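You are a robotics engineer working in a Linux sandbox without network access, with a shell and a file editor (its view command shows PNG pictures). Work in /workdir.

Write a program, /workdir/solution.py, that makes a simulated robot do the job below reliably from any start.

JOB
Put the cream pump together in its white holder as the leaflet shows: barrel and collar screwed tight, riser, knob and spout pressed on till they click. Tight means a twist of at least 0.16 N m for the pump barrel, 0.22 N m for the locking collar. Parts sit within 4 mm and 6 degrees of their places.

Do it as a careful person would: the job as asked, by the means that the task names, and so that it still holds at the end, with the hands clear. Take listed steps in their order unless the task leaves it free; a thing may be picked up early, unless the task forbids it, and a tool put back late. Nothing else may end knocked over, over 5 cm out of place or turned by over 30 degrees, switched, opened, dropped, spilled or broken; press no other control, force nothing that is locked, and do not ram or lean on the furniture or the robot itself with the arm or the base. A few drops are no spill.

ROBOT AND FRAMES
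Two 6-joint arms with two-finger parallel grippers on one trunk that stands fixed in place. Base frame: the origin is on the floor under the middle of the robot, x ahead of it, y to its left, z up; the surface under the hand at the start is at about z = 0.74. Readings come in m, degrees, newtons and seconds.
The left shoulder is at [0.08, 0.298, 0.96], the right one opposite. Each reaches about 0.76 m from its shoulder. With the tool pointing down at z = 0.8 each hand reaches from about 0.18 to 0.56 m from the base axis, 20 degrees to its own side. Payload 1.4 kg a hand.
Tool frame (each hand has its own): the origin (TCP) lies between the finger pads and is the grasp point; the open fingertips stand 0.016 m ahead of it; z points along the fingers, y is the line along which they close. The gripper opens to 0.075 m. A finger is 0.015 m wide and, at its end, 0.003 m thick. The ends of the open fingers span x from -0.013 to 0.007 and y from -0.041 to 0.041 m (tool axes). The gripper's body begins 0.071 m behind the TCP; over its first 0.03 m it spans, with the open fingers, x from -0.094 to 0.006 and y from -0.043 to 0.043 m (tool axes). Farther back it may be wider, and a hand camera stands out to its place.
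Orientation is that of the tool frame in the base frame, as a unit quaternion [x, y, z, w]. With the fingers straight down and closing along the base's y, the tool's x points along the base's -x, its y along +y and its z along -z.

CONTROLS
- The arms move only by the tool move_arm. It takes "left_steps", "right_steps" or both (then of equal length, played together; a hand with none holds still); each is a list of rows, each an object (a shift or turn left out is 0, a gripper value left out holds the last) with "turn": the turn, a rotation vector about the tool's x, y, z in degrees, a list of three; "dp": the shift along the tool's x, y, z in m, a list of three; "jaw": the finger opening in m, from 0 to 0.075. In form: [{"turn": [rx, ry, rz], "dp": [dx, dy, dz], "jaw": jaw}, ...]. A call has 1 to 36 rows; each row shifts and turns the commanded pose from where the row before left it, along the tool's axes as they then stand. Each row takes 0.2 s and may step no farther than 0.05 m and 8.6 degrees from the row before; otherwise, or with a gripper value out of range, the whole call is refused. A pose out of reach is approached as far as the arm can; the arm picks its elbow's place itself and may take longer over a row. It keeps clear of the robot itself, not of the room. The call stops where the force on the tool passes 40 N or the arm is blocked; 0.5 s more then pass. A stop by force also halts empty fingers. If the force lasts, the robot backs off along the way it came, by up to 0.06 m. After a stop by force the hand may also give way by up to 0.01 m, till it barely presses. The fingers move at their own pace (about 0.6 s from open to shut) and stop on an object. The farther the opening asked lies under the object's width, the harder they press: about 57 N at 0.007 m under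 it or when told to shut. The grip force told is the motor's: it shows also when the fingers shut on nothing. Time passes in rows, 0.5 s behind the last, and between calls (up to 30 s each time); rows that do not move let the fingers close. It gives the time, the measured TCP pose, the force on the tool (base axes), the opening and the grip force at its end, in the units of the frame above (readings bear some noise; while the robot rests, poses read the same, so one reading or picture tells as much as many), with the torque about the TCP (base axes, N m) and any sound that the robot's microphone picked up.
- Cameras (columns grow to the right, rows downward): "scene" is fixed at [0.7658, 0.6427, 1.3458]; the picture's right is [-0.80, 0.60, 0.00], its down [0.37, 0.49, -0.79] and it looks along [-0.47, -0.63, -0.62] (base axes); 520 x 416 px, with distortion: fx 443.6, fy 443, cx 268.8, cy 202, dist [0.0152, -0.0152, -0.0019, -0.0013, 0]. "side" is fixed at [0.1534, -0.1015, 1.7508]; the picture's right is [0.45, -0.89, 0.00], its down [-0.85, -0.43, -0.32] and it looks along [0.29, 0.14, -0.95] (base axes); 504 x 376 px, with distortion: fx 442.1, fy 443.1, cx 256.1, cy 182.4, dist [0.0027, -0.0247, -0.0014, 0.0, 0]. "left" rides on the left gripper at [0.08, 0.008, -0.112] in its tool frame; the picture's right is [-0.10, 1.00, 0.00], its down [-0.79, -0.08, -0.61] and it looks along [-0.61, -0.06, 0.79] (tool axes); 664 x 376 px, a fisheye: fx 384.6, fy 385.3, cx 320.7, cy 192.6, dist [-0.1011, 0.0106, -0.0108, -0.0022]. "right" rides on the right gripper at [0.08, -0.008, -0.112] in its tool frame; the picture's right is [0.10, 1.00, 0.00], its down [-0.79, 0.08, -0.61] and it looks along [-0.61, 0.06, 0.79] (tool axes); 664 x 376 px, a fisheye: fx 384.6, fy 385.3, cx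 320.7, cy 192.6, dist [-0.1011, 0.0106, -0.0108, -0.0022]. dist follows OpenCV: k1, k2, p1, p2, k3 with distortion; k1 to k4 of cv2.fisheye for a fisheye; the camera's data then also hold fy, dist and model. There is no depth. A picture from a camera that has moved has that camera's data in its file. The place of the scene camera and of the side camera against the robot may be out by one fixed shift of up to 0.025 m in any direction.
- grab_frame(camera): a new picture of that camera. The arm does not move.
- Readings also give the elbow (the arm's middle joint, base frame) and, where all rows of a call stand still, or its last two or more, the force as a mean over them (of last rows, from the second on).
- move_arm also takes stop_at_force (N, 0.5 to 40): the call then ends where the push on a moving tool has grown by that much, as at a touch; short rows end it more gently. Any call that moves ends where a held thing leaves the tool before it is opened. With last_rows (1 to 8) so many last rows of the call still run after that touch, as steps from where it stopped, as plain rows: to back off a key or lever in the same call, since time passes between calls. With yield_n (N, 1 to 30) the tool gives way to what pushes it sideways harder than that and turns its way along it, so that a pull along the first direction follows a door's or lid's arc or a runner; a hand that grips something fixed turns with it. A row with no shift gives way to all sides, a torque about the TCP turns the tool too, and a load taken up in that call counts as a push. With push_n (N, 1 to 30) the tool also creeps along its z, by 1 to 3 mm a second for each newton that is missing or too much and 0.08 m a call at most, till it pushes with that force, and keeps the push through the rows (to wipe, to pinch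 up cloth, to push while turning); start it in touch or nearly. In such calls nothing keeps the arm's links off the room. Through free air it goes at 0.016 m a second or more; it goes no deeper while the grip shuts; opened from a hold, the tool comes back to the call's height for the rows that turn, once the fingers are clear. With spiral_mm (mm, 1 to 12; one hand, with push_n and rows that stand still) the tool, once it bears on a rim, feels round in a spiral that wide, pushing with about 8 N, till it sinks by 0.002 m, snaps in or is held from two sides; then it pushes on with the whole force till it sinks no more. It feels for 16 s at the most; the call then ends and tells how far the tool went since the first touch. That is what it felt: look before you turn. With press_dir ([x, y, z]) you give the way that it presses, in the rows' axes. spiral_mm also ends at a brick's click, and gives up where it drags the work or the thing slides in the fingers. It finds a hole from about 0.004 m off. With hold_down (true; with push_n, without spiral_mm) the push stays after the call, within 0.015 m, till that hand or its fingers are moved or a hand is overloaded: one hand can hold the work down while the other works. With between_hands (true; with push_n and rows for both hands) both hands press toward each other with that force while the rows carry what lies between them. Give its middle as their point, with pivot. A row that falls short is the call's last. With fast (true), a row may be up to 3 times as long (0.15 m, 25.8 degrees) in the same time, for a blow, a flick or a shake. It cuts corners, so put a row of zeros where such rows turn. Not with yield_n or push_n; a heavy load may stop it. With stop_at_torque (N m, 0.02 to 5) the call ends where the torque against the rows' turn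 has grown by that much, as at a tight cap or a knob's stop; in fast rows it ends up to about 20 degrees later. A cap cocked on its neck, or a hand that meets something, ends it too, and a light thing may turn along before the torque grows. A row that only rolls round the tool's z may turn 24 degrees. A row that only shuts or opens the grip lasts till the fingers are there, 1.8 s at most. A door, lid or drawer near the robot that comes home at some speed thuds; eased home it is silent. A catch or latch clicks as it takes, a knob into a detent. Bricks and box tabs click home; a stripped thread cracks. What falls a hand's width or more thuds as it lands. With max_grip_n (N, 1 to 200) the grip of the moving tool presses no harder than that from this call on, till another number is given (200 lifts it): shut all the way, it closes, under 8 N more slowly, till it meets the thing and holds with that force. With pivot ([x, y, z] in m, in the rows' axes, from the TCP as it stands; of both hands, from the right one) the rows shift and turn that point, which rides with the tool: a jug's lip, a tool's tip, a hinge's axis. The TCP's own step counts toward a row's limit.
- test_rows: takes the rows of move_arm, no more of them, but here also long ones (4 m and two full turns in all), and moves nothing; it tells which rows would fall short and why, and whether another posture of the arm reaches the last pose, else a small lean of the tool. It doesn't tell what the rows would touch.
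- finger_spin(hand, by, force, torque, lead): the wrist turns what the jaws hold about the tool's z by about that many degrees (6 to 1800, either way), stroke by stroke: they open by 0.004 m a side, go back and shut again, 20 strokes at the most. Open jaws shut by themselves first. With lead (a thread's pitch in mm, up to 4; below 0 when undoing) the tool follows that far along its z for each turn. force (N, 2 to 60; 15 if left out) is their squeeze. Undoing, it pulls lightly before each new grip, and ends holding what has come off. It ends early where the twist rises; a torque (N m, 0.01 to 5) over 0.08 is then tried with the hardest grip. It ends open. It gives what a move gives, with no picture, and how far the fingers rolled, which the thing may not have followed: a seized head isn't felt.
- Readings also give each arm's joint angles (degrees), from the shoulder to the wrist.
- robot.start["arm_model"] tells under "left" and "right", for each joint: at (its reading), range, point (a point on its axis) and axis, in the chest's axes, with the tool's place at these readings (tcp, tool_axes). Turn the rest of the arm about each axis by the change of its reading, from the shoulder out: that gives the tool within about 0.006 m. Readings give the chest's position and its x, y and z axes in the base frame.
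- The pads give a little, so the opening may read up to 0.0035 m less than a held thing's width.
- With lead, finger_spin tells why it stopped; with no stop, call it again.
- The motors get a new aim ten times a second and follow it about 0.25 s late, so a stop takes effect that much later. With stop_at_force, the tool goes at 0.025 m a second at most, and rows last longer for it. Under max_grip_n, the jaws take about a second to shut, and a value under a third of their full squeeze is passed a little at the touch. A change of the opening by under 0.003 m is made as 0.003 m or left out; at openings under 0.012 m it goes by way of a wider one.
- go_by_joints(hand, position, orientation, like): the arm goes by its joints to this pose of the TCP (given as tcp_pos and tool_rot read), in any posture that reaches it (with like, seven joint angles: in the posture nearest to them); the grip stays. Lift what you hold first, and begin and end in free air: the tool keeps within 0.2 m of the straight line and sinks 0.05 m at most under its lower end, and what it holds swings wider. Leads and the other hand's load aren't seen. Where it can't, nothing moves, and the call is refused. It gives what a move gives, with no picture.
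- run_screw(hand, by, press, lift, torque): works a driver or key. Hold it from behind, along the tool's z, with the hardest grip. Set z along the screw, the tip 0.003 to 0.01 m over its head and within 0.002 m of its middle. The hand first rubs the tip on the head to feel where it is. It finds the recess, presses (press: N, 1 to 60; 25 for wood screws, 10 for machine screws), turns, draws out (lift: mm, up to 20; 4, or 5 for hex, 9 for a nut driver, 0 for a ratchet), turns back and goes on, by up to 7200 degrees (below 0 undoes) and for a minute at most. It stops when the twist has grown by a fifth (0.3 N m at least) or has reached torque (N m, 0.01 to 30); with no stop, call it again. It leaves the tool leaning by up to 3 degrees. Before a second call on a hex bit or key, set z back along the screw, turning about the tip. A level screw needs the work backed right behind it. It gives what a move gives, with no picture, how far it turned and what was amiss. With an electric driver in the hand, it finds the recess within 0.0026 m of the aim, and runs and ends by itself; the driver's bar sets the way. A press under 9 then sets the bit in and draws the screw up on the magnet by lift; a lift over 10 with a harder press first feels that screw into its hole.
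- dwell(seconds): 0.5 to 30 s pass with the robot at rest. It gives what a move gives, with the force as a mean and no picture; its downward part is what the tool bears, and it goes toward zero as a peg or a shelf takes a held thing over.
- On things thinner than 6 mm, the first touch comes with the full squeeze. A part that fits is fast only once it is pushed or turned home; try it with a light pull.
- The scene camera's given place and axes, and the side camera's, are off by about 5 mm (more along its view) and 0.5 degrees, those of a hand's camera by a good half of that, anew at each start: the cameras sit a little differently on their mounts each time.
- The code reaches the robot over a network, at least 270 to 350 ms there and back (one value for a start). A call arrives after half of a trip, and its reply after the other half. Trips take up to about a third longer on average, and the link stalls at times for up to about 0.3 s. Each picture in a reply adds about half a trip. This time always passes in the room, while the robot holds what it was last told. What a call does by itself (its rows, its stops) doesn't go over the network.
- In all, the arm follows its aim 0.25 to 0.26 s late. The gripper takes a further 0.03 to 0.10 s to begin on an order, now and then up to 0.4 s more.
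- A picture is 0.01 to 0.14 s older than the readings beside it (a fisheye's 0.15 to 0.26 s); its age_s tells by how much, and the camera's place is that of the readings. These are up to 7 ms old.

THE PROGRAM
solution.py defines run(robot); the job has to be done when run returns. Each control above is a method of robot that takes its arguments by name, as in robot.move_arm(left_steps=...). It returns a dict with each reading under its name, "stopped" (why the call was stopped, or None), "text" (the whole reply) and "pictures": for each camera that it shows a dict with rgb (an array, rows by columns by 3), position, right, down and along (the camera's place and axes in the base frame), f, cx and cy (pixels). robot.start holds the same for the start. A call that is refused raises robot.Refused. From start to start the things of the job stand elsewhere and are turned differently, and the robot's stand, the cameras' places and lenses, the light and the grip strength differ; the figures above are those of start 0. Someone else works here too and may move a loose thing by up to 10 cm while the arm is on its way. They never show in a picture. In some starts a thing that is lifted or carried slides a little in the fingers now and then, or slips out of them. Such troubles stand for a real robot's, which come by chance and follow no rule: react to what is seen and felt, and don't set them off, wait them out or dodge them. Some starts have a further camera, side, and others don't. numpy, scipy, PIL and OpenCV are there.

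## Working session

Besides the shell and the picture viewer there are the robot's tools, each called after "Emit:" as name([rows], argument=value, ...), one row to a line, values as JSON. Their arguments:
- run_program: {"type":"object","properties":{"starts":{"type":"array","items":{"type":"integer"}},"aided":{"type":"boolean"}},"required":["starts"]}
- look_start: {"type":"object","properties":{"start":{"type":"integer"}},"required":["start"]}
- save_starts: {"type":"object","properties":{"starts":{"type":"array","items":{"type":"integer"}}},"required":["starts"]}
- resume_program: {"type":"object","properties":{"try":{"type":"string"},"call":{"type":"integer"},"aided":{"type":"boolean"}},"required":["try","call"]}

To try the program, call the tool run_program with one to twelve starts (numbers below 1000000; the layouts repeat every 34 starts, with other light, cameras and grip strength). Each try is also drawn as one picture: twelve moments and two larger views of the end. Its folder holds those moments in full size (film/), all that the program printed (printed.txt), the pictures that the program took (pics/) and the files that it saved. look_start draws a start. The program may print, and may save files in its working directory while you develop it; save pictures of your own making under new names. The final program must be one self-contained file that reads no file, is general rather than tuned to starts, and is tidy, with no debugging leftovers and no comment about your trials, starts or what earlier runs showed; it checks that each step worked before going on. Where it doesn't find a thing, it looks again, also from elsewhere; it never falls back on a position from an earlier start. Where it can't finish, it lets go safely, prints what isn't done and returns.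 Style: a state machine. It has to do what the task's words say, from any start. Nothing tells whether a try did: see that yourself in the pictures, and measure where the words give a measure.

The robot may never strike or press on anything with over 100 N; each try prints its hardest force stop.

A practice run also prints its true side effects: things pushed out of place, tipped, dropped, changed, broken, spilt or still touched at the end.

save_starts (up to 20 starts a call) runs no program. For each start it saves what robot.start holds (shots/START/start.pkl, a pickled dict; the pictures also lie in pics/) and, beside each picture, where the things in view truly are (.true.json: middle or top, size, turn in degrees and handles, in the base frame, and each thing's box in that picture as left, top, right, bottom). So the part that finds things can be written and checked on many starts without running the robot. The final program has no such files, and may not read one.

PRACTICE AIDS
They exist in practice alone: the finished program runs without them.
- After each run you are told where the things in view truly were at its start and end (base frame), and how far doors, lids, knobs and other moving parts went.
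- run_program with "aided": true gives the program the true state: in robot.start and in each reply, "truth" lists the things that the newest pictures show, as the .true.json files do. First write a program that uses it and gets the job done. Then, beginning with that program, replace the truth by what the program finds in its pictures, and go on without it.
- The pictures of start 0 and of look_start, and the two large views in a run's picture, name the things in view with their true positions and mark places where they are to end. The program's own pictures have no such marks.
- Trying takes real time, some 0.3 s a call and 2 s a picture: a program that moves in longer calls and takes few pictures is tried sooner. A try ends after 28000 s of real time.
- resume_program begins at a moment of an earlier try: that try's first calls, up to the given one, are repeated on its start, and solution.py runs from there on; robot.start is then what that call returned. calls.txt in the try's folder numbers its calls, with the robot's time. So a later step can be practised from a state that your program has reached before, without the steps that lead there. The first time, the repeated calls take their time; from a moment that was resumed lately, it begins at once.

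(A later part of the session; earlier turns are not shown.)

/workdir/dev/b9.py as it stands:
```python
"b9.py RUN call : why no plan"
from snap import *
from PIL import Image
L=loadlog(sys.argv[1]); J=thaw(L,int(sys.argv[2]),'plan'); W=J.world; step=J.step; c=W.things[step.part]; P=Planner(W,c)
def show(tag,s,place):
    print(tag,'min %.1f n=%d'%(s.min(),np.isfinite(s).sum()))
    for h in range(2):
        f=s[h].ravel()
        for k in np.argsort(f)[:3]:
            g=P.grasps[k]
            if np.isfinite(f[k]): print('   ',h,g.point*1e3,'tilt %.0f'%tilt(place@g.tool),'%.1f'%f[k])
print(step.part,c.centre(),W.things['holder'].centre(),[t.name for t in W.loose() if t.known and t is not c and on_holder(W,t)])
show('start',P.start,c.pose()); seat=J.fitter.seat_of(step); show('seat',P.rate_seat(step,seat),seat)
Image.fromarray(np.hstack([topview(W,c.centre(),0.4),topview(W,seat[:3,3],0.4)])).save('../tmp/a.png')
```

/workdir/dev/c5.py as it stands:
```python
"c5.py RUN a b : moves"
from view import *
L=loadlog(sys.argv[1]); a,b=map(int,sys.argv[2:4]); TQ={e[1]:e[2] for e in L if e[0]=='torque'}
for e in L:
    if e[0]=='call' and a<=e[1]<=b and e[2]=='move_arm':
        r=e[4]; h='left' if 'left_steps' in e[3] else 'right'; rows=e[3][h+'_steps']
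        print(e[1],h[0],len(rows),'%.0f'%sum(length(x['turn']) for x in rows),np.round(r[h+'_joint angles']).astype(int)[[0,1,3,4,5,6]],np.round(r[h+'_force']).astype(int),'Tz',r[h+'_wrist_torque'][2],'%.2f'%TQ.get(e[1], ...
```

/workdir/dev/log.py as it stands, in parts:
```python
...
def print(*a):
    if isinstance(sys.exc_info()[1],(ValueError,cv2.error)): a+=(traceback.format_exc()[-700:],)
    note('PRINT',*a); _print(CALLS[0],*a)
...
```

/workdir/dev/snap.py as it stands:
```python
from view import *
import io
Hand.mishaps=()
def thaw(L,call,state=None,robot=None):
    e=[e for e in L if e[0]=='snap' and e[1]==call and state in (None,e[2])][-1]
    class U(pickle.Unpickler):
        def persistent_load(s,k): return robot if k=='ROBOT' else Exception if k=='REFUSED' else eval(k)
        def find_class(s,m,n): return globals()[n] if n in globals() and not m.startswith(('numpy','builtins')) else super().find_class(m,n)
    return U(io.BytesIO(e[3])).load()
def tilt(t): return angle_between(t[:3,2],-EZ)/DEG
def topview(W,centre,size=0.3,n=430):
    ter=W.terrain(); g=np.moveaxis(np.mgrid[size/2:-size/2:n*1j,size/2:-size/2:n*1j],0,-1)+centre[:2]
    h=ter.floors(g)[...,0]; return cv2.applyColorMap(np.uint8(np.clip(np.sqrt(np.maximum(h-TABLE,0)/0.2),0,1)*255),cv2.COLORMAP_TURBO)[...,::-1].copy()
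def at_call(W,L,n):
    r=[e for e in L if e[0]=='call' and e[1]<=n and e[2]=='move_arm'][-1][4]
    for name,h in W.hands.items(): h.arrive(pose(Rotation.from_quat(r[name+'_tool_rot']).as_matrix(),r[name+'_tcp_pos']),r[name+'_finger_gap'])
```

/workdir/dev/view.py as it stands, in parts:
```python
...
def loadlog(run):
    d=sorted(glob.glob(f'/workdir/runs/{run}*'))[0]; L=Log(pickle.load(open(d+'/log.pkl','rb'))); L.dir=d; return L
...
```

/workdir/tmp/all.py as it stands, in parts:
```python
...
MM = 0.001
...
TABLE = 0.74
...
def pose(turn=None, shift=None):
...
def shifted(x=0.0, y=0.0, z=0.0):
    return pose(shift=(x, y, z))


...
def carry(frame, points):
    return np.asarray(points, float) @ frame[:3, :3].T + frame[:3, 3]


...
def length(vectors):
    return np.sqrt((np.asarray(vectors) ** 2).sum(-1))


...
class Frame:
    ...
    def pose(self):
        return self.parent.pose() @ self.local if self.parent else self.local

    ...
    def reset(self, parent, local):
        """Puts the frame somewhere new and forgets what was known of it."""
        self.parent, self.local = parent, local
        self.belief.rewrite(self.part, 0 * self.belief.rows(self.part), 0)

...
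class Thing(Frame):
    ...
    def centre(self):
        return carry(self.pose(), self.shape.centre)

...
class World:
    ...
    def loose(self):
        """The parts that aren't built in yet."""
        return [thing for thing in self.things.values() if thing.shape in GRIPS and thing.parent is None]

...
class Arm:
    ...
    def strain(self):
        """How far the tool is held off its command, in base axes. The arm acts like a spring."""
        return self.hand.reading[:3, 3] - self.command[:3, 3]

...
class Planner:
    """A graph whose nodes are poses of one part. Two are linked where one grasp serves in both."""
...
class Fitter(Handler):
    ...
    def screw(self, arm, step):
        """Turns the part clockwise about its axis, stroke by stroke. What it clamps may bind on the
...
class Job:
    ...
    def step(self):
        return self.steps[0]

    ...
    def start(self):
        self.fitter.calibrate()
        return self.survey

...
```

View /workdir/tmp/a.png

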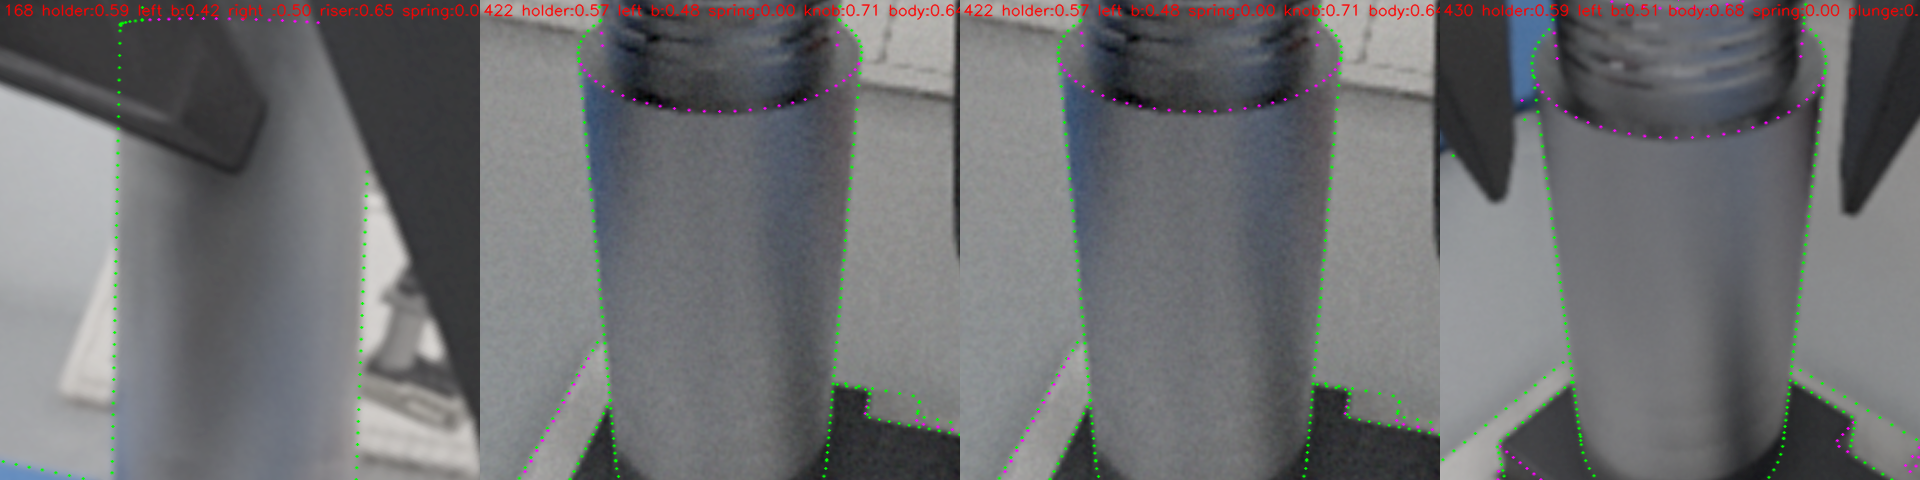

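```bash
cd /workdir && awk '$1>=161 && $1<=187' runs/055_start159/notes.txt | cut -c1-170; cat runs/055_start159/fault.txt 2>/dev/null | head; cat dev/log.py | head -90
```

```text
161   < grip strain [ 0.8  0.6 -0.3] F [-3.  1.  1.] gap 39.4 off [-0.3 -0.1 -0.2  0.  -0.1  0.7]
163     look l barrel 0.56/72 [-70.7 -92.3  48.9  66.5  -0.2  33. ]
163 == insert barrel t=313 cpu=109 mem=274
165     look l barrel 0.65/72 [-70.5 -92.   49.   66.3  -0.3  33.1]
166     look l body 0.00/0 barrel 0.65/72 [  0.7   1.2  91.3 -32.   -1.9  46.4]
167   < watch right True
168     look r body 0.67/68 barrel 0.65/46 [  1.3   1.5  91.2 -32.9  -1.8  45.1]
170     look l body 0.13/2 barrel 0.59/72 [ -0.4   0.3  91.2 -28.8  -0.8  38.1]
171     look r body 0.63/59 barrel 0.62/45 [  0.2   0.   91.6 -30.2   2.8  35.5]
175     look l body 0.11/2 barrel 0.60/72 [ -1.1  -0.   91.3 -27.5  -1.5  39.6]
176     look r body 0.64/59 barrel 0.66/45 [ -0.5   0.1  91.7 -30.3   1.7  38.2]
180     look l body 0.10/2 barrel 0.61/72 [ -0.7   0.3  91.4 -28.5  -1.4  39.2]
181     look r body 0.64/59 barrel 0.67/45 [ -0.1   0.3  91.8 -31.3   1.6  38.6]
184   < align None [-0.3 -0.6  0.   1.5 -0.2 19.4] strain [0.3 0.1 0.4] F [-1.  1. -1.] gap 39.4
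184   < offer None [-0.3 -0.6  0.   1.5 -0.2 19.4] strain [0.3 0.1 0.4] F [-1.  1. -1.] gap 39.4
187   < lower True [-0.7 -1.   0.   3.2 -1.2  7.5] strain [ 1.6 -0.3  2.2] F [-1.  1.  3.] gap 39.4
187 == fasten barrel t=346 cpu=113 mem=274
# ---- dev logging wrapper ----
import sys,functools,faulthandler,resource
def rel(a,b): return (to_twist(inverse(a)@b)/spread(1,1)).round(1)
VERBOSE=False
def note(*a):
    LOG.append(('note',CALLS[0],' '.join(map(str,a))))
_print=print
def save_notes(): open('notes.txt','w').write(''.join('%d %s\n'%e[1:] for e in LOG if e[0]=='note'))
def print(*a):
    if isinstance(sys.exc_info()[1],(ValueError,cv2.error)): a+=(traceback.format_exc()[-700:],)
    note('PRINT',*a); _print(CALLS[0],*a)
def wrap(cls,name,pre=None,post=None):
    f=getattr(cls,name)
    @functools.wraps(f)
    def g(self,*a,**k):
        if pre: pre(self,*a,**k)
        r=f(self,*a,**k)
        if post: post(r,self,*a,**k)
        return r
    setattr(cls,name,g)
def tilt(t): return angle_between(t[:3,2],-EZ)/DEG
def where(t): p=t.pose(); return '%s %s t%.0f y%.0f'%(t.name,(t.centre()*1e3).round(),angle_between(p[:3,2],EZ)/DEG,heading(p[:3,0])/DEG) if t.known else t.name+' UNKNOWN'
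class Pk(pickle.Pickler):
    def persistent_id(s,o):
        if isinstance(o,Spy): return 'ROBOT'
        if isinstance(o,type) and o.__name__=='Refused': return 'REFUSED'
        if isinstance(o,(Shape,Step)) or (isinstance(o,type) and o.__module__==Shape.__module__):
            for k,v in globals().items():
                if v is o: return k
            for i,v in enumerate(STEPS):
                if v is o: return 'STEPS[%d]'%i
        return None
def freeze(job,state):
    import io
    for a in job.fitter.arms.values(): a.reply={k:v for k,v in a.reply.items() if k!='pictures'}
    b=io.BytesIO(); Pk(b).dump(job); LOG.append(('snap',CALLS[0],state,b.getvalue()))
def thaw(data,robot):
    import io
    class U(pickle.Unpickler):
        def persistent_load(s,k): return robot if k=='ROBOT' else robot.Refused if k=='REFUSED' else eval(k)
        def find_class(s,m,n): return globals()[n] if n in globals() and not m.startswith(('numpy','builtins')) else super().find_class(m,n)
    return U(io.BytesIO(data)).load()
def state_pre(name):
    def pre(job):
        note('==',name,job.step.part if job.steps else '','t=%.0f cpu=%.0f'%(max(a.reply.get('time_s',0) for a in job.fitter.arms.values()),time.process_time()),'mem=%d'%(resource.getrusage(resource.RUSAGE_SELF).ru_maxrss/1024))
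        if name in ('plan','survey'): save_notes()
        if name in ('plan','insert','fasten','check','survey','recover'): freeze(job,name)
    return pre
for _n,_f in list(vars(Job).items()):
    if callable(_f) and _n not in ('__init__','run','free_hands') and _f.__code__.co_argcount==1: wrap(Job,_n,state_pre(_n))
def plan_post(r,job):
    c=job.carry
    if c: note('  plan',where(job.thing),'|',c.hand.name,'cost %.1f'%c.cost,'at',c.grasp.point*1e3,'tilt %.0f>%.0f'%(tilt(job.thing.pose()@c.grasp.tool),tilt(c.goal@c.grasp.tool)),'seat' if c.to_seat else ('to',(c.goal[:3,3]*1e3).round(),c.goal[2,2].round(1)))
wrap(Job,'plan',None,plan_post)
wrap(Handler,'survey',None,lambda r,s,*a,**k:[note('    ',where(t)) for t in s.things.values()])
def learn_post(r,w,view,*things):
    note('    look',view.hand.name[0],*['%s %.2f/%.0f'%(t.name,f.share,f.expected) for t,f in zip(things,r)],rel(things[0].pose(),things[-1].pose()) if len(things)>1 else rel(np.eye(4),things[0].local) if things and things[0].held() else where(things[0]) if things else '')
wrap(World,'learn',None,learn_post)
wrap(Handler,'sees',None,lambda r,*a,**k: r or note('    NOT SEEN'))
def arm_state(arm): return 'strain %s F %s gap %.1f'%((arm.strain()/MM).round(1),arm.force().round(),arm.hand.gap*1e3)
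def seat_state(s,arm,step): return '%s %s'%(rel(s.seat_of(step),s.things[step.part].pose()),arm_state(arm))
for _n in ('align','offer','lower','feel','peck','screw','press','measure'):
    wrap(Fitter,_n,(lambda n:lambda s,arm,step,*a,**k:note('  >',n,seat_state(s,arm,step)) if n in ('feel','peck') else None)(_n),(lambda n:lambda r,s,arm,step,*a,**k:note('  <',n,r,seat_state(s,arm,step)))(_n))
wrap(Handler,'grip',None,lambda r,s,arm,thing,grasp:note('  < grip',arm_state(arm),'off',rel(inverse(grasp.tool),thing.local)))
wrap(Handler,'watch',None,lambda r,s,arm,*a,**k:note('  < watch',arm.name,r))
wrap(Arm,'torque_about',None,lambda r,arm,p:LOG.append(('torque',CALLS[0],r)))
RESUME=None
Hand.mishaps=()
def run(robot):
    robot=Spy(robot); faulthandler.enable(open('fault.txt','w'))
    try:
        if RESUME:
            L=pickle.load(open(f'/workdir/runs/{RESUME[0]}/log.pkl','rb')); e=[e for e in L if e[0]=='snap' and e[1]==RESUME[1] and e[2]==RESUME[2]][0]
            job=thaw(e[3],robot); CALLS[0]=RESUME[1]; del L
            job.start=getattr(job,RESUME[2])
        else: job=Job(robot)
        job.PATIENCE=3; job.run()
    except BaseException: print(traceback.format_exc()[-900:])
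    save_log(); save_notes()
```

```bash
cd /workdir/dev && cat > sc.py <<'E'
"sc.py RUNS : strain z while screwing (replayed), by stroke"
from snap import *
import os
def one(run,e,L):
    C={e[1]:e for e in L if e[0]=='call'}
    class Robot:
        Refused=KeyError; n=e[1]
        def move_arm(s,**k):
            s.n+=1
            if C[s.n][2]!='move_arm': raise StopIteration
            return {**C[s.n][4],'text':''}
    job=thaw(L,e[1],'fasten',Robot())
    if job.step.means!='screw': return
    out.clear(); out.append([])
    try: job.fitter.screw(job.arm,job.step)
    except (Setback,StopIteration) as x: pass
    print(run[4:],job.step.part[:3],'first',np.round(out[0][:4],1),'strokes',' '.join('%.1f'%np.mean(o) for o in out if o)[:90],'min %.1f'%min(np.mean(np.concatenate(out)[i:i+6]) for i in range(0,30)))
out=[]; _t=Arm.torque_about; _g=Fitter.grip_anew
def tq(a,p): out[-1].append(a.strain()[2]/MM); return _t(a,p)
def ga(*a): out.append([]); return _g(*a)
Arm.torque_about=tq; Fitter.grip_anew=ga
for run in sorted(r for r in os.listdir('../runs') if r.startswith(tuple(sys.argv[1:]))):
    L=loadlog(run)
    for e in L:
        if e[0]=='snap' and e[2]=='fasten':
            try: one(run,e,L)
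            except Exception as x: print(run,repr(x)[:60])
E
python sc.py 055 054
```

```text
start10 bar first [5.3 6.1 6.7] strokes 6.1 4.1 4.7 4.4 2.3 5.9 5.1 5.4 4.2 min 3.6
start11 bar first [5.3 5.2 4.7 4.8] strokes 5.1 2.9 3.0 2.0 4.3 3.7 2.3 5.0 5.9 min 1.6
start11 col first [5.6 5.6 5.3 5.1] strokes 5.3 3.6 3.4 3.1 4.1 3.8 4.7 min 3.1
start12 bar first [5.5 5.8 5.8 5.9] strokes 5.9 -0.5 -0.8 -0.7 -2.4 0.6 1.2 -1.7 -1.0 3.4 min -2.4
start12 col first [4.4 4.1 3.9 4.1] strokes 4.5 0.2 -0.8 -0.1 -0.3 0.9 1.2 1.0 1.4 1.9 2.1 4.6 min -1.0
start13 bar first [4.3 4.5 3.8 3.7] strokes 4.1 3.2 4.3 2.9 5.1 5.5 3.3 3.2 4.7 3.8 3.2 min 2.8
start13 col first [4.5 4.2] strokes 4.3 5.9 3.9 2.6 7.0 3.2 2.9 5.5 4.5 2.7 3.9 4.3 min 2.6
start4 bar first [4.6 5.3 6.  7.4] strokes 6.5 4.8 5.8 7.4 4.5 5.1 4.0 6.4 2.4 min 4.7
start4 col first [5.1 4.8 4.3 4. ] strokes 4.6 3.2 4.3 3.5 4.5 3.7 4.5 min 3.1
start5 bar first [5.8 6.9 7.1] strokes 6.6 7.2 4.3 3.5 6.6 4.4 5.0 6.3 1.6 min 3.1
start5 col first [5.1 4.8 4.5 4.6] strokes 4.6 4.9 5.0 4.3 4.5 4.5 4.3 min 4.6
start6 bar first [4.3 4.6 5.3 5.9] strokes 5.2 3.7 3.9 5.2 5.1 5.7 5.1 5.6 2.9 min 3.6
start6 col first [6.2 5.5 5.  5.1] strokes 5.2 3.6 3.1 4.4 2.8 2.7 4.9 min 3.0
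start7 bar first [5.9 6.5 7.1 7.3] strokes 6.8 5.2 5.3 5.8 2.7 5.2 3.5 2.4 5.6 5.6 min 2.9
start9 bar first [4.5 4.1 4.3 4.3] strokes 4.3 4.3 4.9 3.7 4.5 4.1 4.2 min 4.2
start9 col first [4.8 4.7 4.3 4.2] strokes 4.3 4.5 3.8 5.5 4.2 5.2 3.6 min 3.7
start148 bar first [5.  4.8 4.7 7.7] strokes 5.5 1.9 1.8 -1.6 0.1 2.4 -0.5 2.4 -0.5 0.2 3.6 min -1.8
start148 col first [5.  6.5] strokes 5.7 -0.3 -0.9 1.2 -0.3 0.4 0.7 1.7 1.4 1.5 2.1 4.1 4.6 min -1.1
start149 bar first [4.4 4.1 4.1 3.9] strokes 4.1 3.0 1.2 0.6 3.0 4.3 2.1 2.1 0.6 4.0 min 0.5
start149 col first [4.4 4.1] strokes 4.2 3.3 4.8 1.1 3.9 5.4 5.5 3.1 4.2 4.2 4.5 4.0 min 1.0
start150 bar first [5.2 6.3 6.7 7.3] strokes 6.8 3.5 6.3 6.1 5.2 4.2 4.6 5.4 5.2 min 3.4
start150 col first [5.3 5.  5.  5.4] strokes 5.1 3.2 4.8 3.5 2.4 3.8 5.3 min 3.1
start151 bar first [5.7 6.4 6.4 5.8] strokes 6.2 2.7 4.6 4.1 3.8 7.0 6.1 5.8 4.7 min 2.5
start151 col first [4.5 4.5 4.5 4.3] strokes 4.4 4.5 5.4 4.6 5.5 3.7 2.6 4.7 3.7 min 4.5
start152 bar first [4.9 5.4 6.  5.9] strokes 5.8 5.6 5.8 5.4 4.1 3.7 5.6 3.5 4.3 min 5.0
start152 col first [4.6 4.9 4.9 4.7] strokes 4.8 4.4 5.1 4.6 4.2 3.7 3.3 4.3 min 4.4
start153 bar first [4.4 4.3 5.  5.2] strokes 4.9 4.9 2.6 -0.1 3.7 5.0 2.5 3.9 3.0 min -0.4
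start153 col first [4.9 4.9 4.9 4.6] strokes 4.7 3.7 3.7 3.1 3.4 1.6 6.3 3.6 4.2 min 3.1
start154 bar first [3.7 3.9 4.4 4.3] strokes 4.0 5.0 3.0 4.1 3.9 4.6 3.1 min 3.0
start154 col first [4.1 4.1 4.  3.9] strokes 3.9 5.1 3.9 2.6 3.7 3.6 2.1 3.3 5.7 min 2.5
start155 bar first [4.3 4.5 4.5 5. ] strokes 5.2 4.1 4.1 4.3 3.8 3.0 3.9 5.9 3.5 min 3.7
start155 col first [4.6 4.6 4.8 5.3] strokes 4.9 4.8 1.4 3.5 1.8 4.0 5.1 4.0 4.8 4.4 min 1.4
start156 bar first [4.8 5.6 5.9 6.6] strokes 5.8 7.7 4.6 5.6 3.7 5.0 4.1 6.8 3.7 min 4.4
start156 col first [5.3 5.2 5.1 4.9] strokes 5.0 5.1 4.6 4.9 4.5 3.7 3.2 min 4.5
start157 bar first [4.  4.5] strokes 4.2 4.9 5.4 3.8 4.4 4.7 4.4 4.3 min 3.8
start157 col first [4.  4.  3.9 3.7] strokes 3.8 4.2 3.5 4.0 4.6 3.3 4.3 min 3.3
start158 bar first [4.2 4.1 4.1 3.6] strokes 3.9 4.4 3.5 4.8 4.2 3.6 3.8 min 3.2
start158 col first [5.  4.8 4.5 4.6] strokes 4.7 4.2 3.8 2.8 4.4 6.1 4.6 3.5 4.6 min 2.7
start159 bar first [5.2 4.9] strokes 5.0 6.1 6.9 7.8 6.5 6.7 7.5 5.9 6.1 4.8 6.4 5.3 min 5.5
start159 bar first [4.1 3.9 3.8 4. ] strokes 4.1 5.3 3.9 2.9 3.9 4.0 2.6 4.5 1.8 min 4.0
start159 bar first [3.8 3.7 3.6 3.5] strokes 3.7 4.6 3.7 3.4 3.2 5.2 3.1 3.4 3.4 min 3.6
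start159 bar first [3.6 3.9 3.9 3.7] strokes 3.8 4.0 4.1 4.9 4.1 3.1 3.6 3.3 4.0 min 3.7
```

```bash
cd /workdir && awk '$1>=118 && $1<=136' runs/055_start151/notes.txt | cut -c1-170; cd dev; python c5.py 055_start151 119 133 | cut -c1-130; cd ..; awk '$1>=109 && $1<=262' runs/055_start155/notes.txt | grep -E "PRINT|plan |ball \[|< grip|measure|NOT" | cut -c1-170 | head -50
```

```text
118     look l body 0.72/76 body [440. -49. 769.] t0 y-90
118   < measure True [0. 0. 0. 0. 0. 0.] strain [0.4 0.6 0.4] F [0. 1. 1.] gap 75.0
118 == advance first ball t=258 cpu=65 mem=273
118 PRINT The first ball is in place.
118 == plan second ball t=258 cpu=65 mem=273
118   plan second ball [500. 326. 747.] t0 y0 | left cost 2.5 at [0. 0. 7.] tilt 20>20 seat
118 == fetch second ball t=258 cpu=67 mem=273
121     look l 
123     look l second ball 0.43/12 second ball [501. 326. 747.] t0 y0
125     look l second ball 0.56/13 second ball [502. 327. 747.] t0 y0
129   > move_arm stopped in row 1 (left hand): the force on the tool passed its limit at 40 N (the readings are from after the stop); the commanded pose is now the measur
129   < grip strain [0. 0. 0.] F [ 4. -1. -0.] gap 12.5 off [-0.2  0.1 -0.1 -1.3 -2.2 -0.9]
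130   > move_arm None stops so far: 1, the hardest at 40 N
131     look l second ball 0.59/8 [  81.3 -140.4  -14.2    2.8    0.    19.3]
131 == insert second ball t=275 cpu=67 mem=273
132   > move_arm None stops so far: 1, the hardest at 40 N
133     look l second ball 0.56/9 [  81.3 -140.4  -14.2    2.7   -0.    19.3]
134     look l body 0.64/74 second ball 0.56/9 [  0.3   0.1 -15.2  34.1   0.4  64.1]
135   > move_arm None stops so far: 1, the hardest at 40 N
136   > move_arm None stops so far: 1, the hardest at 40 N
119 l 4 0 [ 26  44  83  47  71 108] [ 1  0 -2] Tz -0.04 0.00 gap 75.0 [442.    3.7 840. ] 
120 l 15 48 [ -1  38  94  34 106  57] [-4  0  2] Tz 0.05 0.00 gap 26.0 [498.2 320.1 802.6] 
122 l 3 0 [ -1  42  96  28 106  57] [-2  0  3] Tz 0.04 0.00 gap 26.0 [497.6 320.2 772.1] 
124 l 1 0 [ -1  44  97  26 107  57] [-1  0  5] Tz 0.03 0.00 gap 26.0 [497.9 322.2 759.3] 
126 l 1 0 [ -1  44  96  27 107  57] [-8 -1  6] Tz 0.04 0.00 gap 25.9 [498.  322.9 759.4] 
127 l 1 0 [ -1  44  96  27 107  57] [-5  0  6] Tz -0.06 0.00 gap 25.9 [498.2 321.8 759.2] 
128 l 1 0 [ -1  44  96  27 107  57] [-5  0  5] Tz -0.02 0.00 gap 25.9 [498.2 323.2 759.6] 
129 l 1 0 [ -2  44  96  27 106  57] [ 4 -1  0] Tz 0.01 0.00 gap 12.5 [502.9 323.3 760.4] 
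130 l 3 0 [ -2  41  94  32 106  57] [ 1  0 -3] Tz 0.05 0.00 gap 12.1 [500.6 322.6 785.5] 
132 l 30 105 [46 55 57 45 90  2] [ 0 -1  3] Tz 0.03 0.00 gap 12.1 [432.3 -91.6 837.7] 
109   < measure True [ 0.2  0.3 -0.3 -0.3  0.1  0.2] strain [ 0.1  0.2 -0.2] F [ 8. -6. -2.] gap 42.4
109 PRINT The body is in place.
109 == plan first ball t=233 cpu=78 mem=265
109   plan first ball [559. 137. 747.] t0 y0 | left cost 3.3 at [0. 0. 7.] tilt 20>20 seat
112 == plan first ball t=242 cpu=79 mem=265
112 PRINT Setback: no way to bring the first ball.
150      first ball [453.  91. 747.] t0 y0
188      first ball [453.  92. 747.] t0 y0
188 == plan first ball t=472 cpu=133 mem=283
188   plan first ball [453.  92. 747.] t0 y0 | left cost 1.9 at [0. 0. 7.] tilt 10>10 seat
192     look l first ball 0.53/13 first ball [454.  90. 747.] t0 y0
194     look l first ball 0.50/14 first ball [454.  92. 747.] t0 y0
197   < grip strain [ 0.2 -0.3 -0. ] F [-1.  0.  0.] gap 12.2 off [ 0.  -0.  -0.1  0.1  0.1  0.2]
216   < measure True [0. 0. 0. 0. 0. 0.] strain [0.  0.8 0.7] F [0. 0. 1.] gap 74.9
216 PRINT The first ball is in place.
216 == plan second ball t=532 cpu=136 mem=283
216   plan second ball [452.  92. 747.] t0 y0 | left cost 1.9 at [0. 0. 7.] tilt 10>10 seat
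222   < measure False [0. 0. 0. 0. 0. 0.] strain [ 0.1  0.6 -0.4] F [-6.  1.  2.] gap 74.9
222 PRINT Setback: the second ball is not on its seat.
260      first ball [491.  30. 769.] t0 y-90
260      second ball [558. 136. 747.] t0 y0
260 == plan second ball t=644 cpu=185 mem=287
260   plan second ball [558. 136. 747.] t0 y0 | left cost 3.1 at [0. 0. 7.] tilt 30>30 seat
```

```bash
cd /workdir && grep -E " ball \[|ball UNK" runs/055_start155/notes.txt | head -12 | cut -c1-100;  awk '$1>=109 && $1<=113 || $1>=216 && $1<=222' runs/055_start155/notes.txt | cut -c1-170; cd dev; python b9.py 055_start155 112; cp ../tmp/a.png ../tmp/b.png; python view.py 055_start155 112,219 -; cat ../src/30_belief.py | sed -n 95,175p
```

```text
44      first ball [559. 137. 747.] t0 y0
44      second ball [452.  92. 747.] t0 y0
109   plan first ball [559. 137. 747.] t0 y0 | left cost 3.3 at [0. 0. 7.] tilt 20>20 seat
150      first ball [453.  91. 747.] t0 y0
150      second ball UNKNOWN
188      first ball [453.  92. 747.] t0 y0
188      second ball UNKNOWN
188   plan first ball [453.  92. 747.] t0 y0 | left cost 1.9 at [0. 0. 7.] tilt 10>10 seat
192     look l first ball 0.53/13 first ball [454.  90. 747.] t0 y0
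194     look l first ball 0.50/14 first ball [454.  92. 747.] t0 y0
216   plan second ball [452.  92. 747.] t0 y0 | left cost 1.9 at [0. 0. 7.] tilt 10>10 seat
260      first ball [491.  30. 769.] t0 y-90
109     look r holder 0.60/102 body 0.60/54 [ 0.2  0.3 -0.3 -0.3  0.1  1.2]
109   < measure True [ 0.2  0.3 -0.3 -0.3  0.1  0.2] strain [ 0.1  0.2 -0.2] F [ 8. -6. -2.] gap 42.4
109 == advance body t=233 cpu=78 mem=265
109 PRINT The body is in place.
109 == plan first ball t=233 cpu=78 mem=265
109   plan first ball [559. 137. 747.] t0 y0 | left cost 3.3 at [0. 0. 7.] tilt 20>20 seat
109 == fetch first ball t=233 cpu=79 mem=265
112     look l 
112 == plan first ball t=242 cpu=79 mem=265
112 PRINT Setback: no way to bring the first ball.
112 == recover first ball t=242 cpu=80 mem=265
112 == survey first ball t=242 cpu=80 mem=265
216     look l body 0.69/77 body [490.   0. 769.] t0 y-90
216   < measure True [0. 0. 0. 0. 0. 0.] strain [0.  0.8 0.7] F [0. 0. 1.] gap 74.9
216 == advance first ball t=532 cpu=136 mem=283
216 PRINT The first ball is in place.
216 == plan second ball t=532 cpu=136 mem=283
216   plan second ball [452.  92. 747.] t0 y0 | left cost 1.9 at [0. 0. 7.] tilt 10>10 seat
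216 == check second ball t=532 cpu=136 mem=283
217   < watch left True
218     look l body 0.60/124 body [491.   1. 769.] t0 y-90
219   < watch left True
220     look l body 0.56/85 body [491.   1. 769.] t0 y-90
221   < watch left True
222     look l body 0.50/84 body [491.   1. 769.] t0 y-90
222   < measure False [0. 0. 0. 0. 0. 0.] strain [ 0.1  0.6 -0.4] F [-6.  1.  2.] gap 74.9
222 PRINT Setback: the second ball is not on its seat.
222 == recover second ball t=543 cpu=139 mem=283
222 == survey second ball t=543 cpu=139 mem=283
first ball [0.558 0.137 0.747] [0.492 0.001 0.748] []
start min inf n=0
seat min 0.9 n=284
    0 [0. 0. 7.] tilt 20 0.9
    0 [0. 0. 7.] tilt 20 0.9
    0 [0. 0. 7.] tilt 20 0.9
    1 [0. 0. 7.] tilt 30 1.2
    1 [0. 0. 7.] tilt 30 1.2
    1 [0. 0. 7.] tilt 30 1.2
        self.belief.rewrite(self.part, 0 * self.belief.rows(self.part), 0)

    def attach(self, parent):
        """Hands the frame over to another parent where it stands."""
        local, rows = (self.belief.between(parent, self) if parent
                       else (self.pose(), self.jacobian()))
        self.parent, self.local = parent, local
        self.belief.rewrite(self.part, rows, 0)

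    def move_axes(self, move):
        self.local = self.local @ move
        self.belief.rewrite(self.part, adjoint(inverse(move)) @ self.belief.rows(self.part), 0)

    def unseen_move(self, deviations, pivot):
        """The covariance of a move told in the axes of `pivot`, a pose in the base frame."""
        rates = self.belief.rows(self.part).T @ adjoint(inverse(self.pose()) @ pivot) * deviations
        return rates @ rates.T

    def loosen(self, deviations, pivot):
        self.belief.covariance += self.unseen_move(deviations, pivot)


class Thing(Frame):
    def __init__(self, belief, name, shape):
        super().__init__(belief, None, np.eye(4), np.zeros(6))
        self.name, self.shape, self.known, self.missed_at = name, shape, False, []

    def lose(self):
        """It isn't where it was believed to be."""
        self.missed_at.append(self.pose())
        self.reset(None, self.pose())
        self.known = False

    def centre(self):
        return carry(self.pose(), self.shape.centre)

    def landmarks(self):
        return carry(self.pose(), self.shape.skin[::1 + len(self.shape.skin) // 30])

    def doubt(self, turn, shift):
        """Allows for a move about the thing's centre (degrees and millimetres, base axes)."""
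        self.loosen(spread(turn, shift), shifted(*self.centre()))

    def straighten(self):
        """Turns the axes of a round thing about its own z so that x is level."""
        place = self.pose()
        if self.shape is BALL:
            self.move_axes(about(BALL.centre, pose(place[:3, :3].T)))
        elif self.shape in SYMMETRIC:
            self.move_axes(turned(EZ, np.arctan2(-place[2, 0], place[2, 1])))

    def lookalikes(self):
        """Moves, in its own axes, after which much of its outline would still fit: a held thing
        may have slid down between the pads, and a loose one may lie end for end."""
        if self.held() and self.shape is not BALL:
            across = self.parent.pose()[:3, 1]
            down = unit(across * across[2] - EZ) @ self.pose()[:3, :3]
            return [shifted(*down * slide * MM) for slide in range(5, 31, 5)]
        if self.parent or self.shape in (BALL, SPRING):
            return []
        return [about(self.shape.centre, turned(EX if self.shape in SYMMETRIC else EZ, np.pi))]

    def held(self):
        return isinstance(self.parent, Hand)

    def height_doubt(self):
        return np.sqrt(np.diag(self.belief.covariance)[self.part][5])

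    def wobble(self):
        """A small move that may have come about unseen."""
        if self.held():
            return self.unseen_move(spread((0.5, 1.5, 0.5), (0.7, 0.1, 0.7)), self.parent.pose())
        return self.unseen_move(spread((0.3, 0.3, 1), (1, 1, 0.3)) * (self.shape is not HOLDER), shifted(*self.centre()))


# The arm: swing about the upright, shoulder, elbow, wrist pitch, wrist yaw and roll.
SHOULDER_OUT, UPPER_ARM, FOREARM, WRIST = 0.02, 0.264, np.hypot(0.06, 0.245), 0.0741
AXES = (2, 1, 1, 1, 0, 2)
ELBOW_BEND = np.arctan2(0.06, 0.245)
TOOL = np.array([0.044, 0, 0.1663])
LOWEST = np.array([-148, -88, 14, -85, -85, -118]) * DEG
```

View /workdir/tmp/a.png

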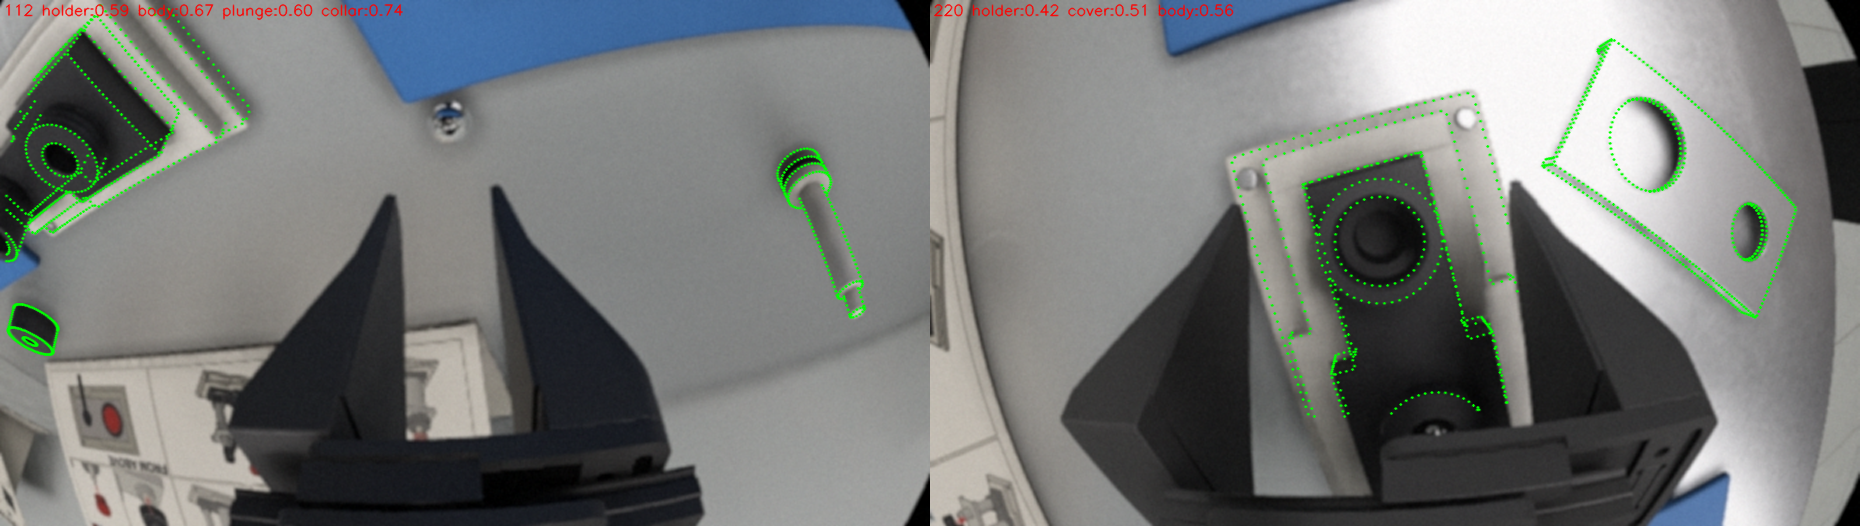

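View /workdir/tmp/b.png

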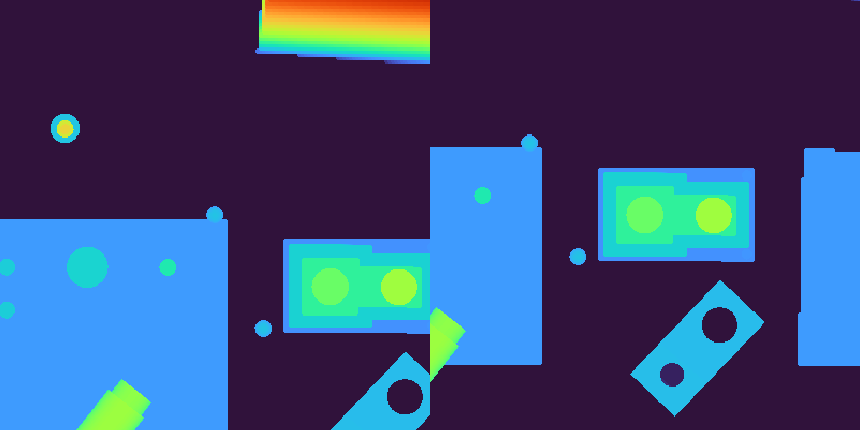

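```bash
cd /workdir/dev && cat ../src/38_terrain.py; cat > b14.py <<'E'
"b14.py RUN n : balls against the edges of boards and holder"
from snap import *
L=loadlog(sys.argv[1]); rng=np.random.default_rng(1)
n=[e[1] for e in L if e[0]=='note' and e[2].startswith('== plan first ball')][0]; out=[]
for k in range(int(sys.argv[2])):
    J=thaw(L,n,'plan'); W=J.world; t=W.things['first ball']; name=['left board','right board','holder'][k%3]
    hx,hy=(72,42.6) if name=='holder' else (120,100); u=rng.uniform(-1,1); s=rng.choice([-1,1])
    p=np.array([u*hx,s*(hy+7),0] if rng.random()<.5 else [s*(hx+7),u*hy,0])*MM; p=carry(W.things[name].pose(),p); p[2]=TABLE
    for o in W.loose():
        if o is not t and length(o.centre()-p)<o.shape.radius+0.03: o.known=False
    t.reset(None,shifted(*p)); P=Planner(W,t); i=P.start.argmin(); g=P.grasps[i%len(P.grasps)]
    out.append('%s(%.0f,%.0f) %.1f'%(name[0],*(p[:2]*1e3),P.start.min()))
print(' | '.join(out))
E
python b14.py 055_start155 30; python b14.py 055_start152 30
```

```text
def skin_of(pieces):
    return np.vstack([carry(place, shape.skin) for shape, place in pieces])


class Terrain:
    """The height of all that stands in the way, on a grid, widened by several margins."""
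    MARGINS = (1, 2, 4, 7, 12, 20, 32)
    GRAIN = 0.1 * MM

    def __init__(self, pieces, beneath=None, widest=MARGINS[-1]):
        points = np.clip(skin_of(pieces)[:, :2], (0.04, -0.7), (0.86, 0.7))
        self.beneath, self.corner = beneath, (points.min(0) - 0.04).round(3)
        self.size = np.rint((points.max(0) + 0.04 - self.corner) / MM).astype(int)
        heights = np.full(self.size, TABLE, np.float32)
        for shape, place in pieces:
            self.stamp(heights, shape, place)
        kernels = [cv2.getStructuringElement(kind, (3, 3)) for kind in (cv2.MORPH_RECT, cv2.MORPH_CROSS)]
        heights, levels = np.int16(heights / self.GRAIN + 0.5), []
        for margin in range(1, widest + 1):
            heights = cv2.dilate(heights, kernels[margin % 2])
            if margin in self.MARGINS:
                levels.append(heights)
        self.levels = cv2.merge(levels).reshape(-1, len(levels))

    def cells(self, points):
        return np.clip(np.rint((points[..., :2] - self.corner) / MM).astype(int), 0, self.size - 1)

    def stamp(self, heights, shape, place):
        cells = self.cells(carry(place, shape.skin))
        low, high = np.maximum(cells.min(0) - 2, 0), np.minimum(cells.max(0) + 3, self.size)
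        coarse = 1 if shape.step < 5 * MM else 3
        grid = np.moveaxis(np.mgrid[low[0]:high[0]:coarse, low[1]:high[1]:coarse], 0, -1)
        sky = place[:3, 3] + 1000 * EZ
        floor = np.pad(grid.reshape(-1, 2) * MM + self.corner, ((0, 0), (0, 1)))
        eye, rays = carry(inverse(place), sky), (floor - sky) @ place[:3, :3] / sky[2]
        depth = np.full(len(rays), np.inf)
        for solid in shape.solids:
            enter, leave = solid.crossing(eye, rays)
            depth = np.where(enter < leave, np.minimum(depth, enter), depth)
        for cut in shape.cuts if shape in (HOLDER, COVER) else ():
            enter, leave = cut.crossing(eye, rays)
            depth = np.where(enter < leave, np.maximum(depth, leave), depth)
        tops = (sky[2] - depth).reshape(grid.shape[:2]).repeat(coarse, 0).repeat(coarse, 1)
        patch = heights[low[0]:high[0], low[1]:high[1]]
        np.maximum(patch, tops[:patch.shape[0], :patch.shape[1]], out=patch)

    def tops(self, points):
        """For each margin, the highest top within it of each point, in grains."""
        cells = self.cells(points)
        tops = self.levels.take(cells[..., 0] * self.size[1] + cells[..., 1], 0)
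        return np.maximum(tops, self.beneath.tops(points)) if self.beneath else tops

    def floors(self, points):
        return self.tops(points) * self.GRAIN

    def clearance(self, points):
        room = np.int16(points[..., 2:] / self.GRAIN + 0.5) - self.tops(points)
        return np.minimum(room, np.int16(self.MARGINS) * round(MM / self.GRAIN)).max(-1) * self.GRAIN

    def room(self, hand, postures, gap, load=None):
        """For each posture, the least clearance of the arm beyond what its parts need. `load` is
        a shape with its pose in the hand."""
        if not len(postures):
            return np.zeros(0)
        pieces = hand.pieces(postures, gap)
        tools = pieces[0][1]
        clouds = [(shape.skin, places) for shape, places in pieces]
        clouds += [(FINGERTIPS[side], tools @ shifted(y=side * gap / 2)) for side in FINGERTIPS]
        least = np.full(len(postures), np.inf)
        for points, places in clouds:
            alive = least > -3 * MM
            need = 0.05 * length(carry_all(places[:1], points)[0] - carry(tools[0], 0.01 * EZ))
            need = np.minimum(np.maximum(need - 0.025 * gap, 0), 12 * MM)
            spare = self.clearance(carry_all(places[alive], points)) - need
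            least[alive] = np.minimum(least[alive], spare.min(1))
        if load:
            points = carry_all(tools @ load[1], load[0].skin)
            least = np.minimum(least, self.clearance(points).min(1))
        return least


l(560,243) inf | r(552,-348) inf | h(442,12) 1.6 | l(560,234) inf | r(553,-301) 2.2 | h(541,-41) 2.8 | l(560,257) inf | r(342,-164) 2.4 | h(442,-35) 1.5 | l(549,373) 1.1 | r(340,-289) 1.5 | h(463,-78) 2.9 | l(456,373) 1.6 | r(506,-112) inf | h(527,80) 1.9 | l(346,256) 2.5 | r(473,-365) 0.7 | h(471,-78) 2.8 | l(454,119) 1.1 | r(374,-363) 3.5 | h(541,-26) 3.6 | l(559,174) inf | r(367,-108) 2.9 | h(541,-54) 2.5 | l(407,119) 1.1 | r(495,-111) inf | h(473,80) 1.6 | l(514,373) 2.7 | r(381,-109) 3.4 | h(485,80) 1.6
l(443,138) inf | r(511,-501) 1.4 | h(341,-90) 1.6 | l(443,129) inf | r(521,-455) inf | h(440,-143) 1.4 | l(442,152) inf | r(339,-281) 3.2 | h(341,-138) 1.7 | l(424,267) 0.6 | r(313,-404) 1.8 | h(362,-180) 1.6 | l(332,262) 2.8 | r(510,-261) inf | h(426,-22) 0.9 | l(228,138) inf | r(430,-504) 4.4 | h(370,-180) 1.6 | l(345,8) 1.8 | r(334,-483) inf | h(440,-128) 1.5 | l(447,69) inf | r(374,-232) inf | h(440,-156) 1.4 | l(298,5) 1.1 | r(499,-259) inf | h(372,-22) 1.1 | l(389,265) inf | r(387,-235) inf | h(384,-22) 1.1
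```

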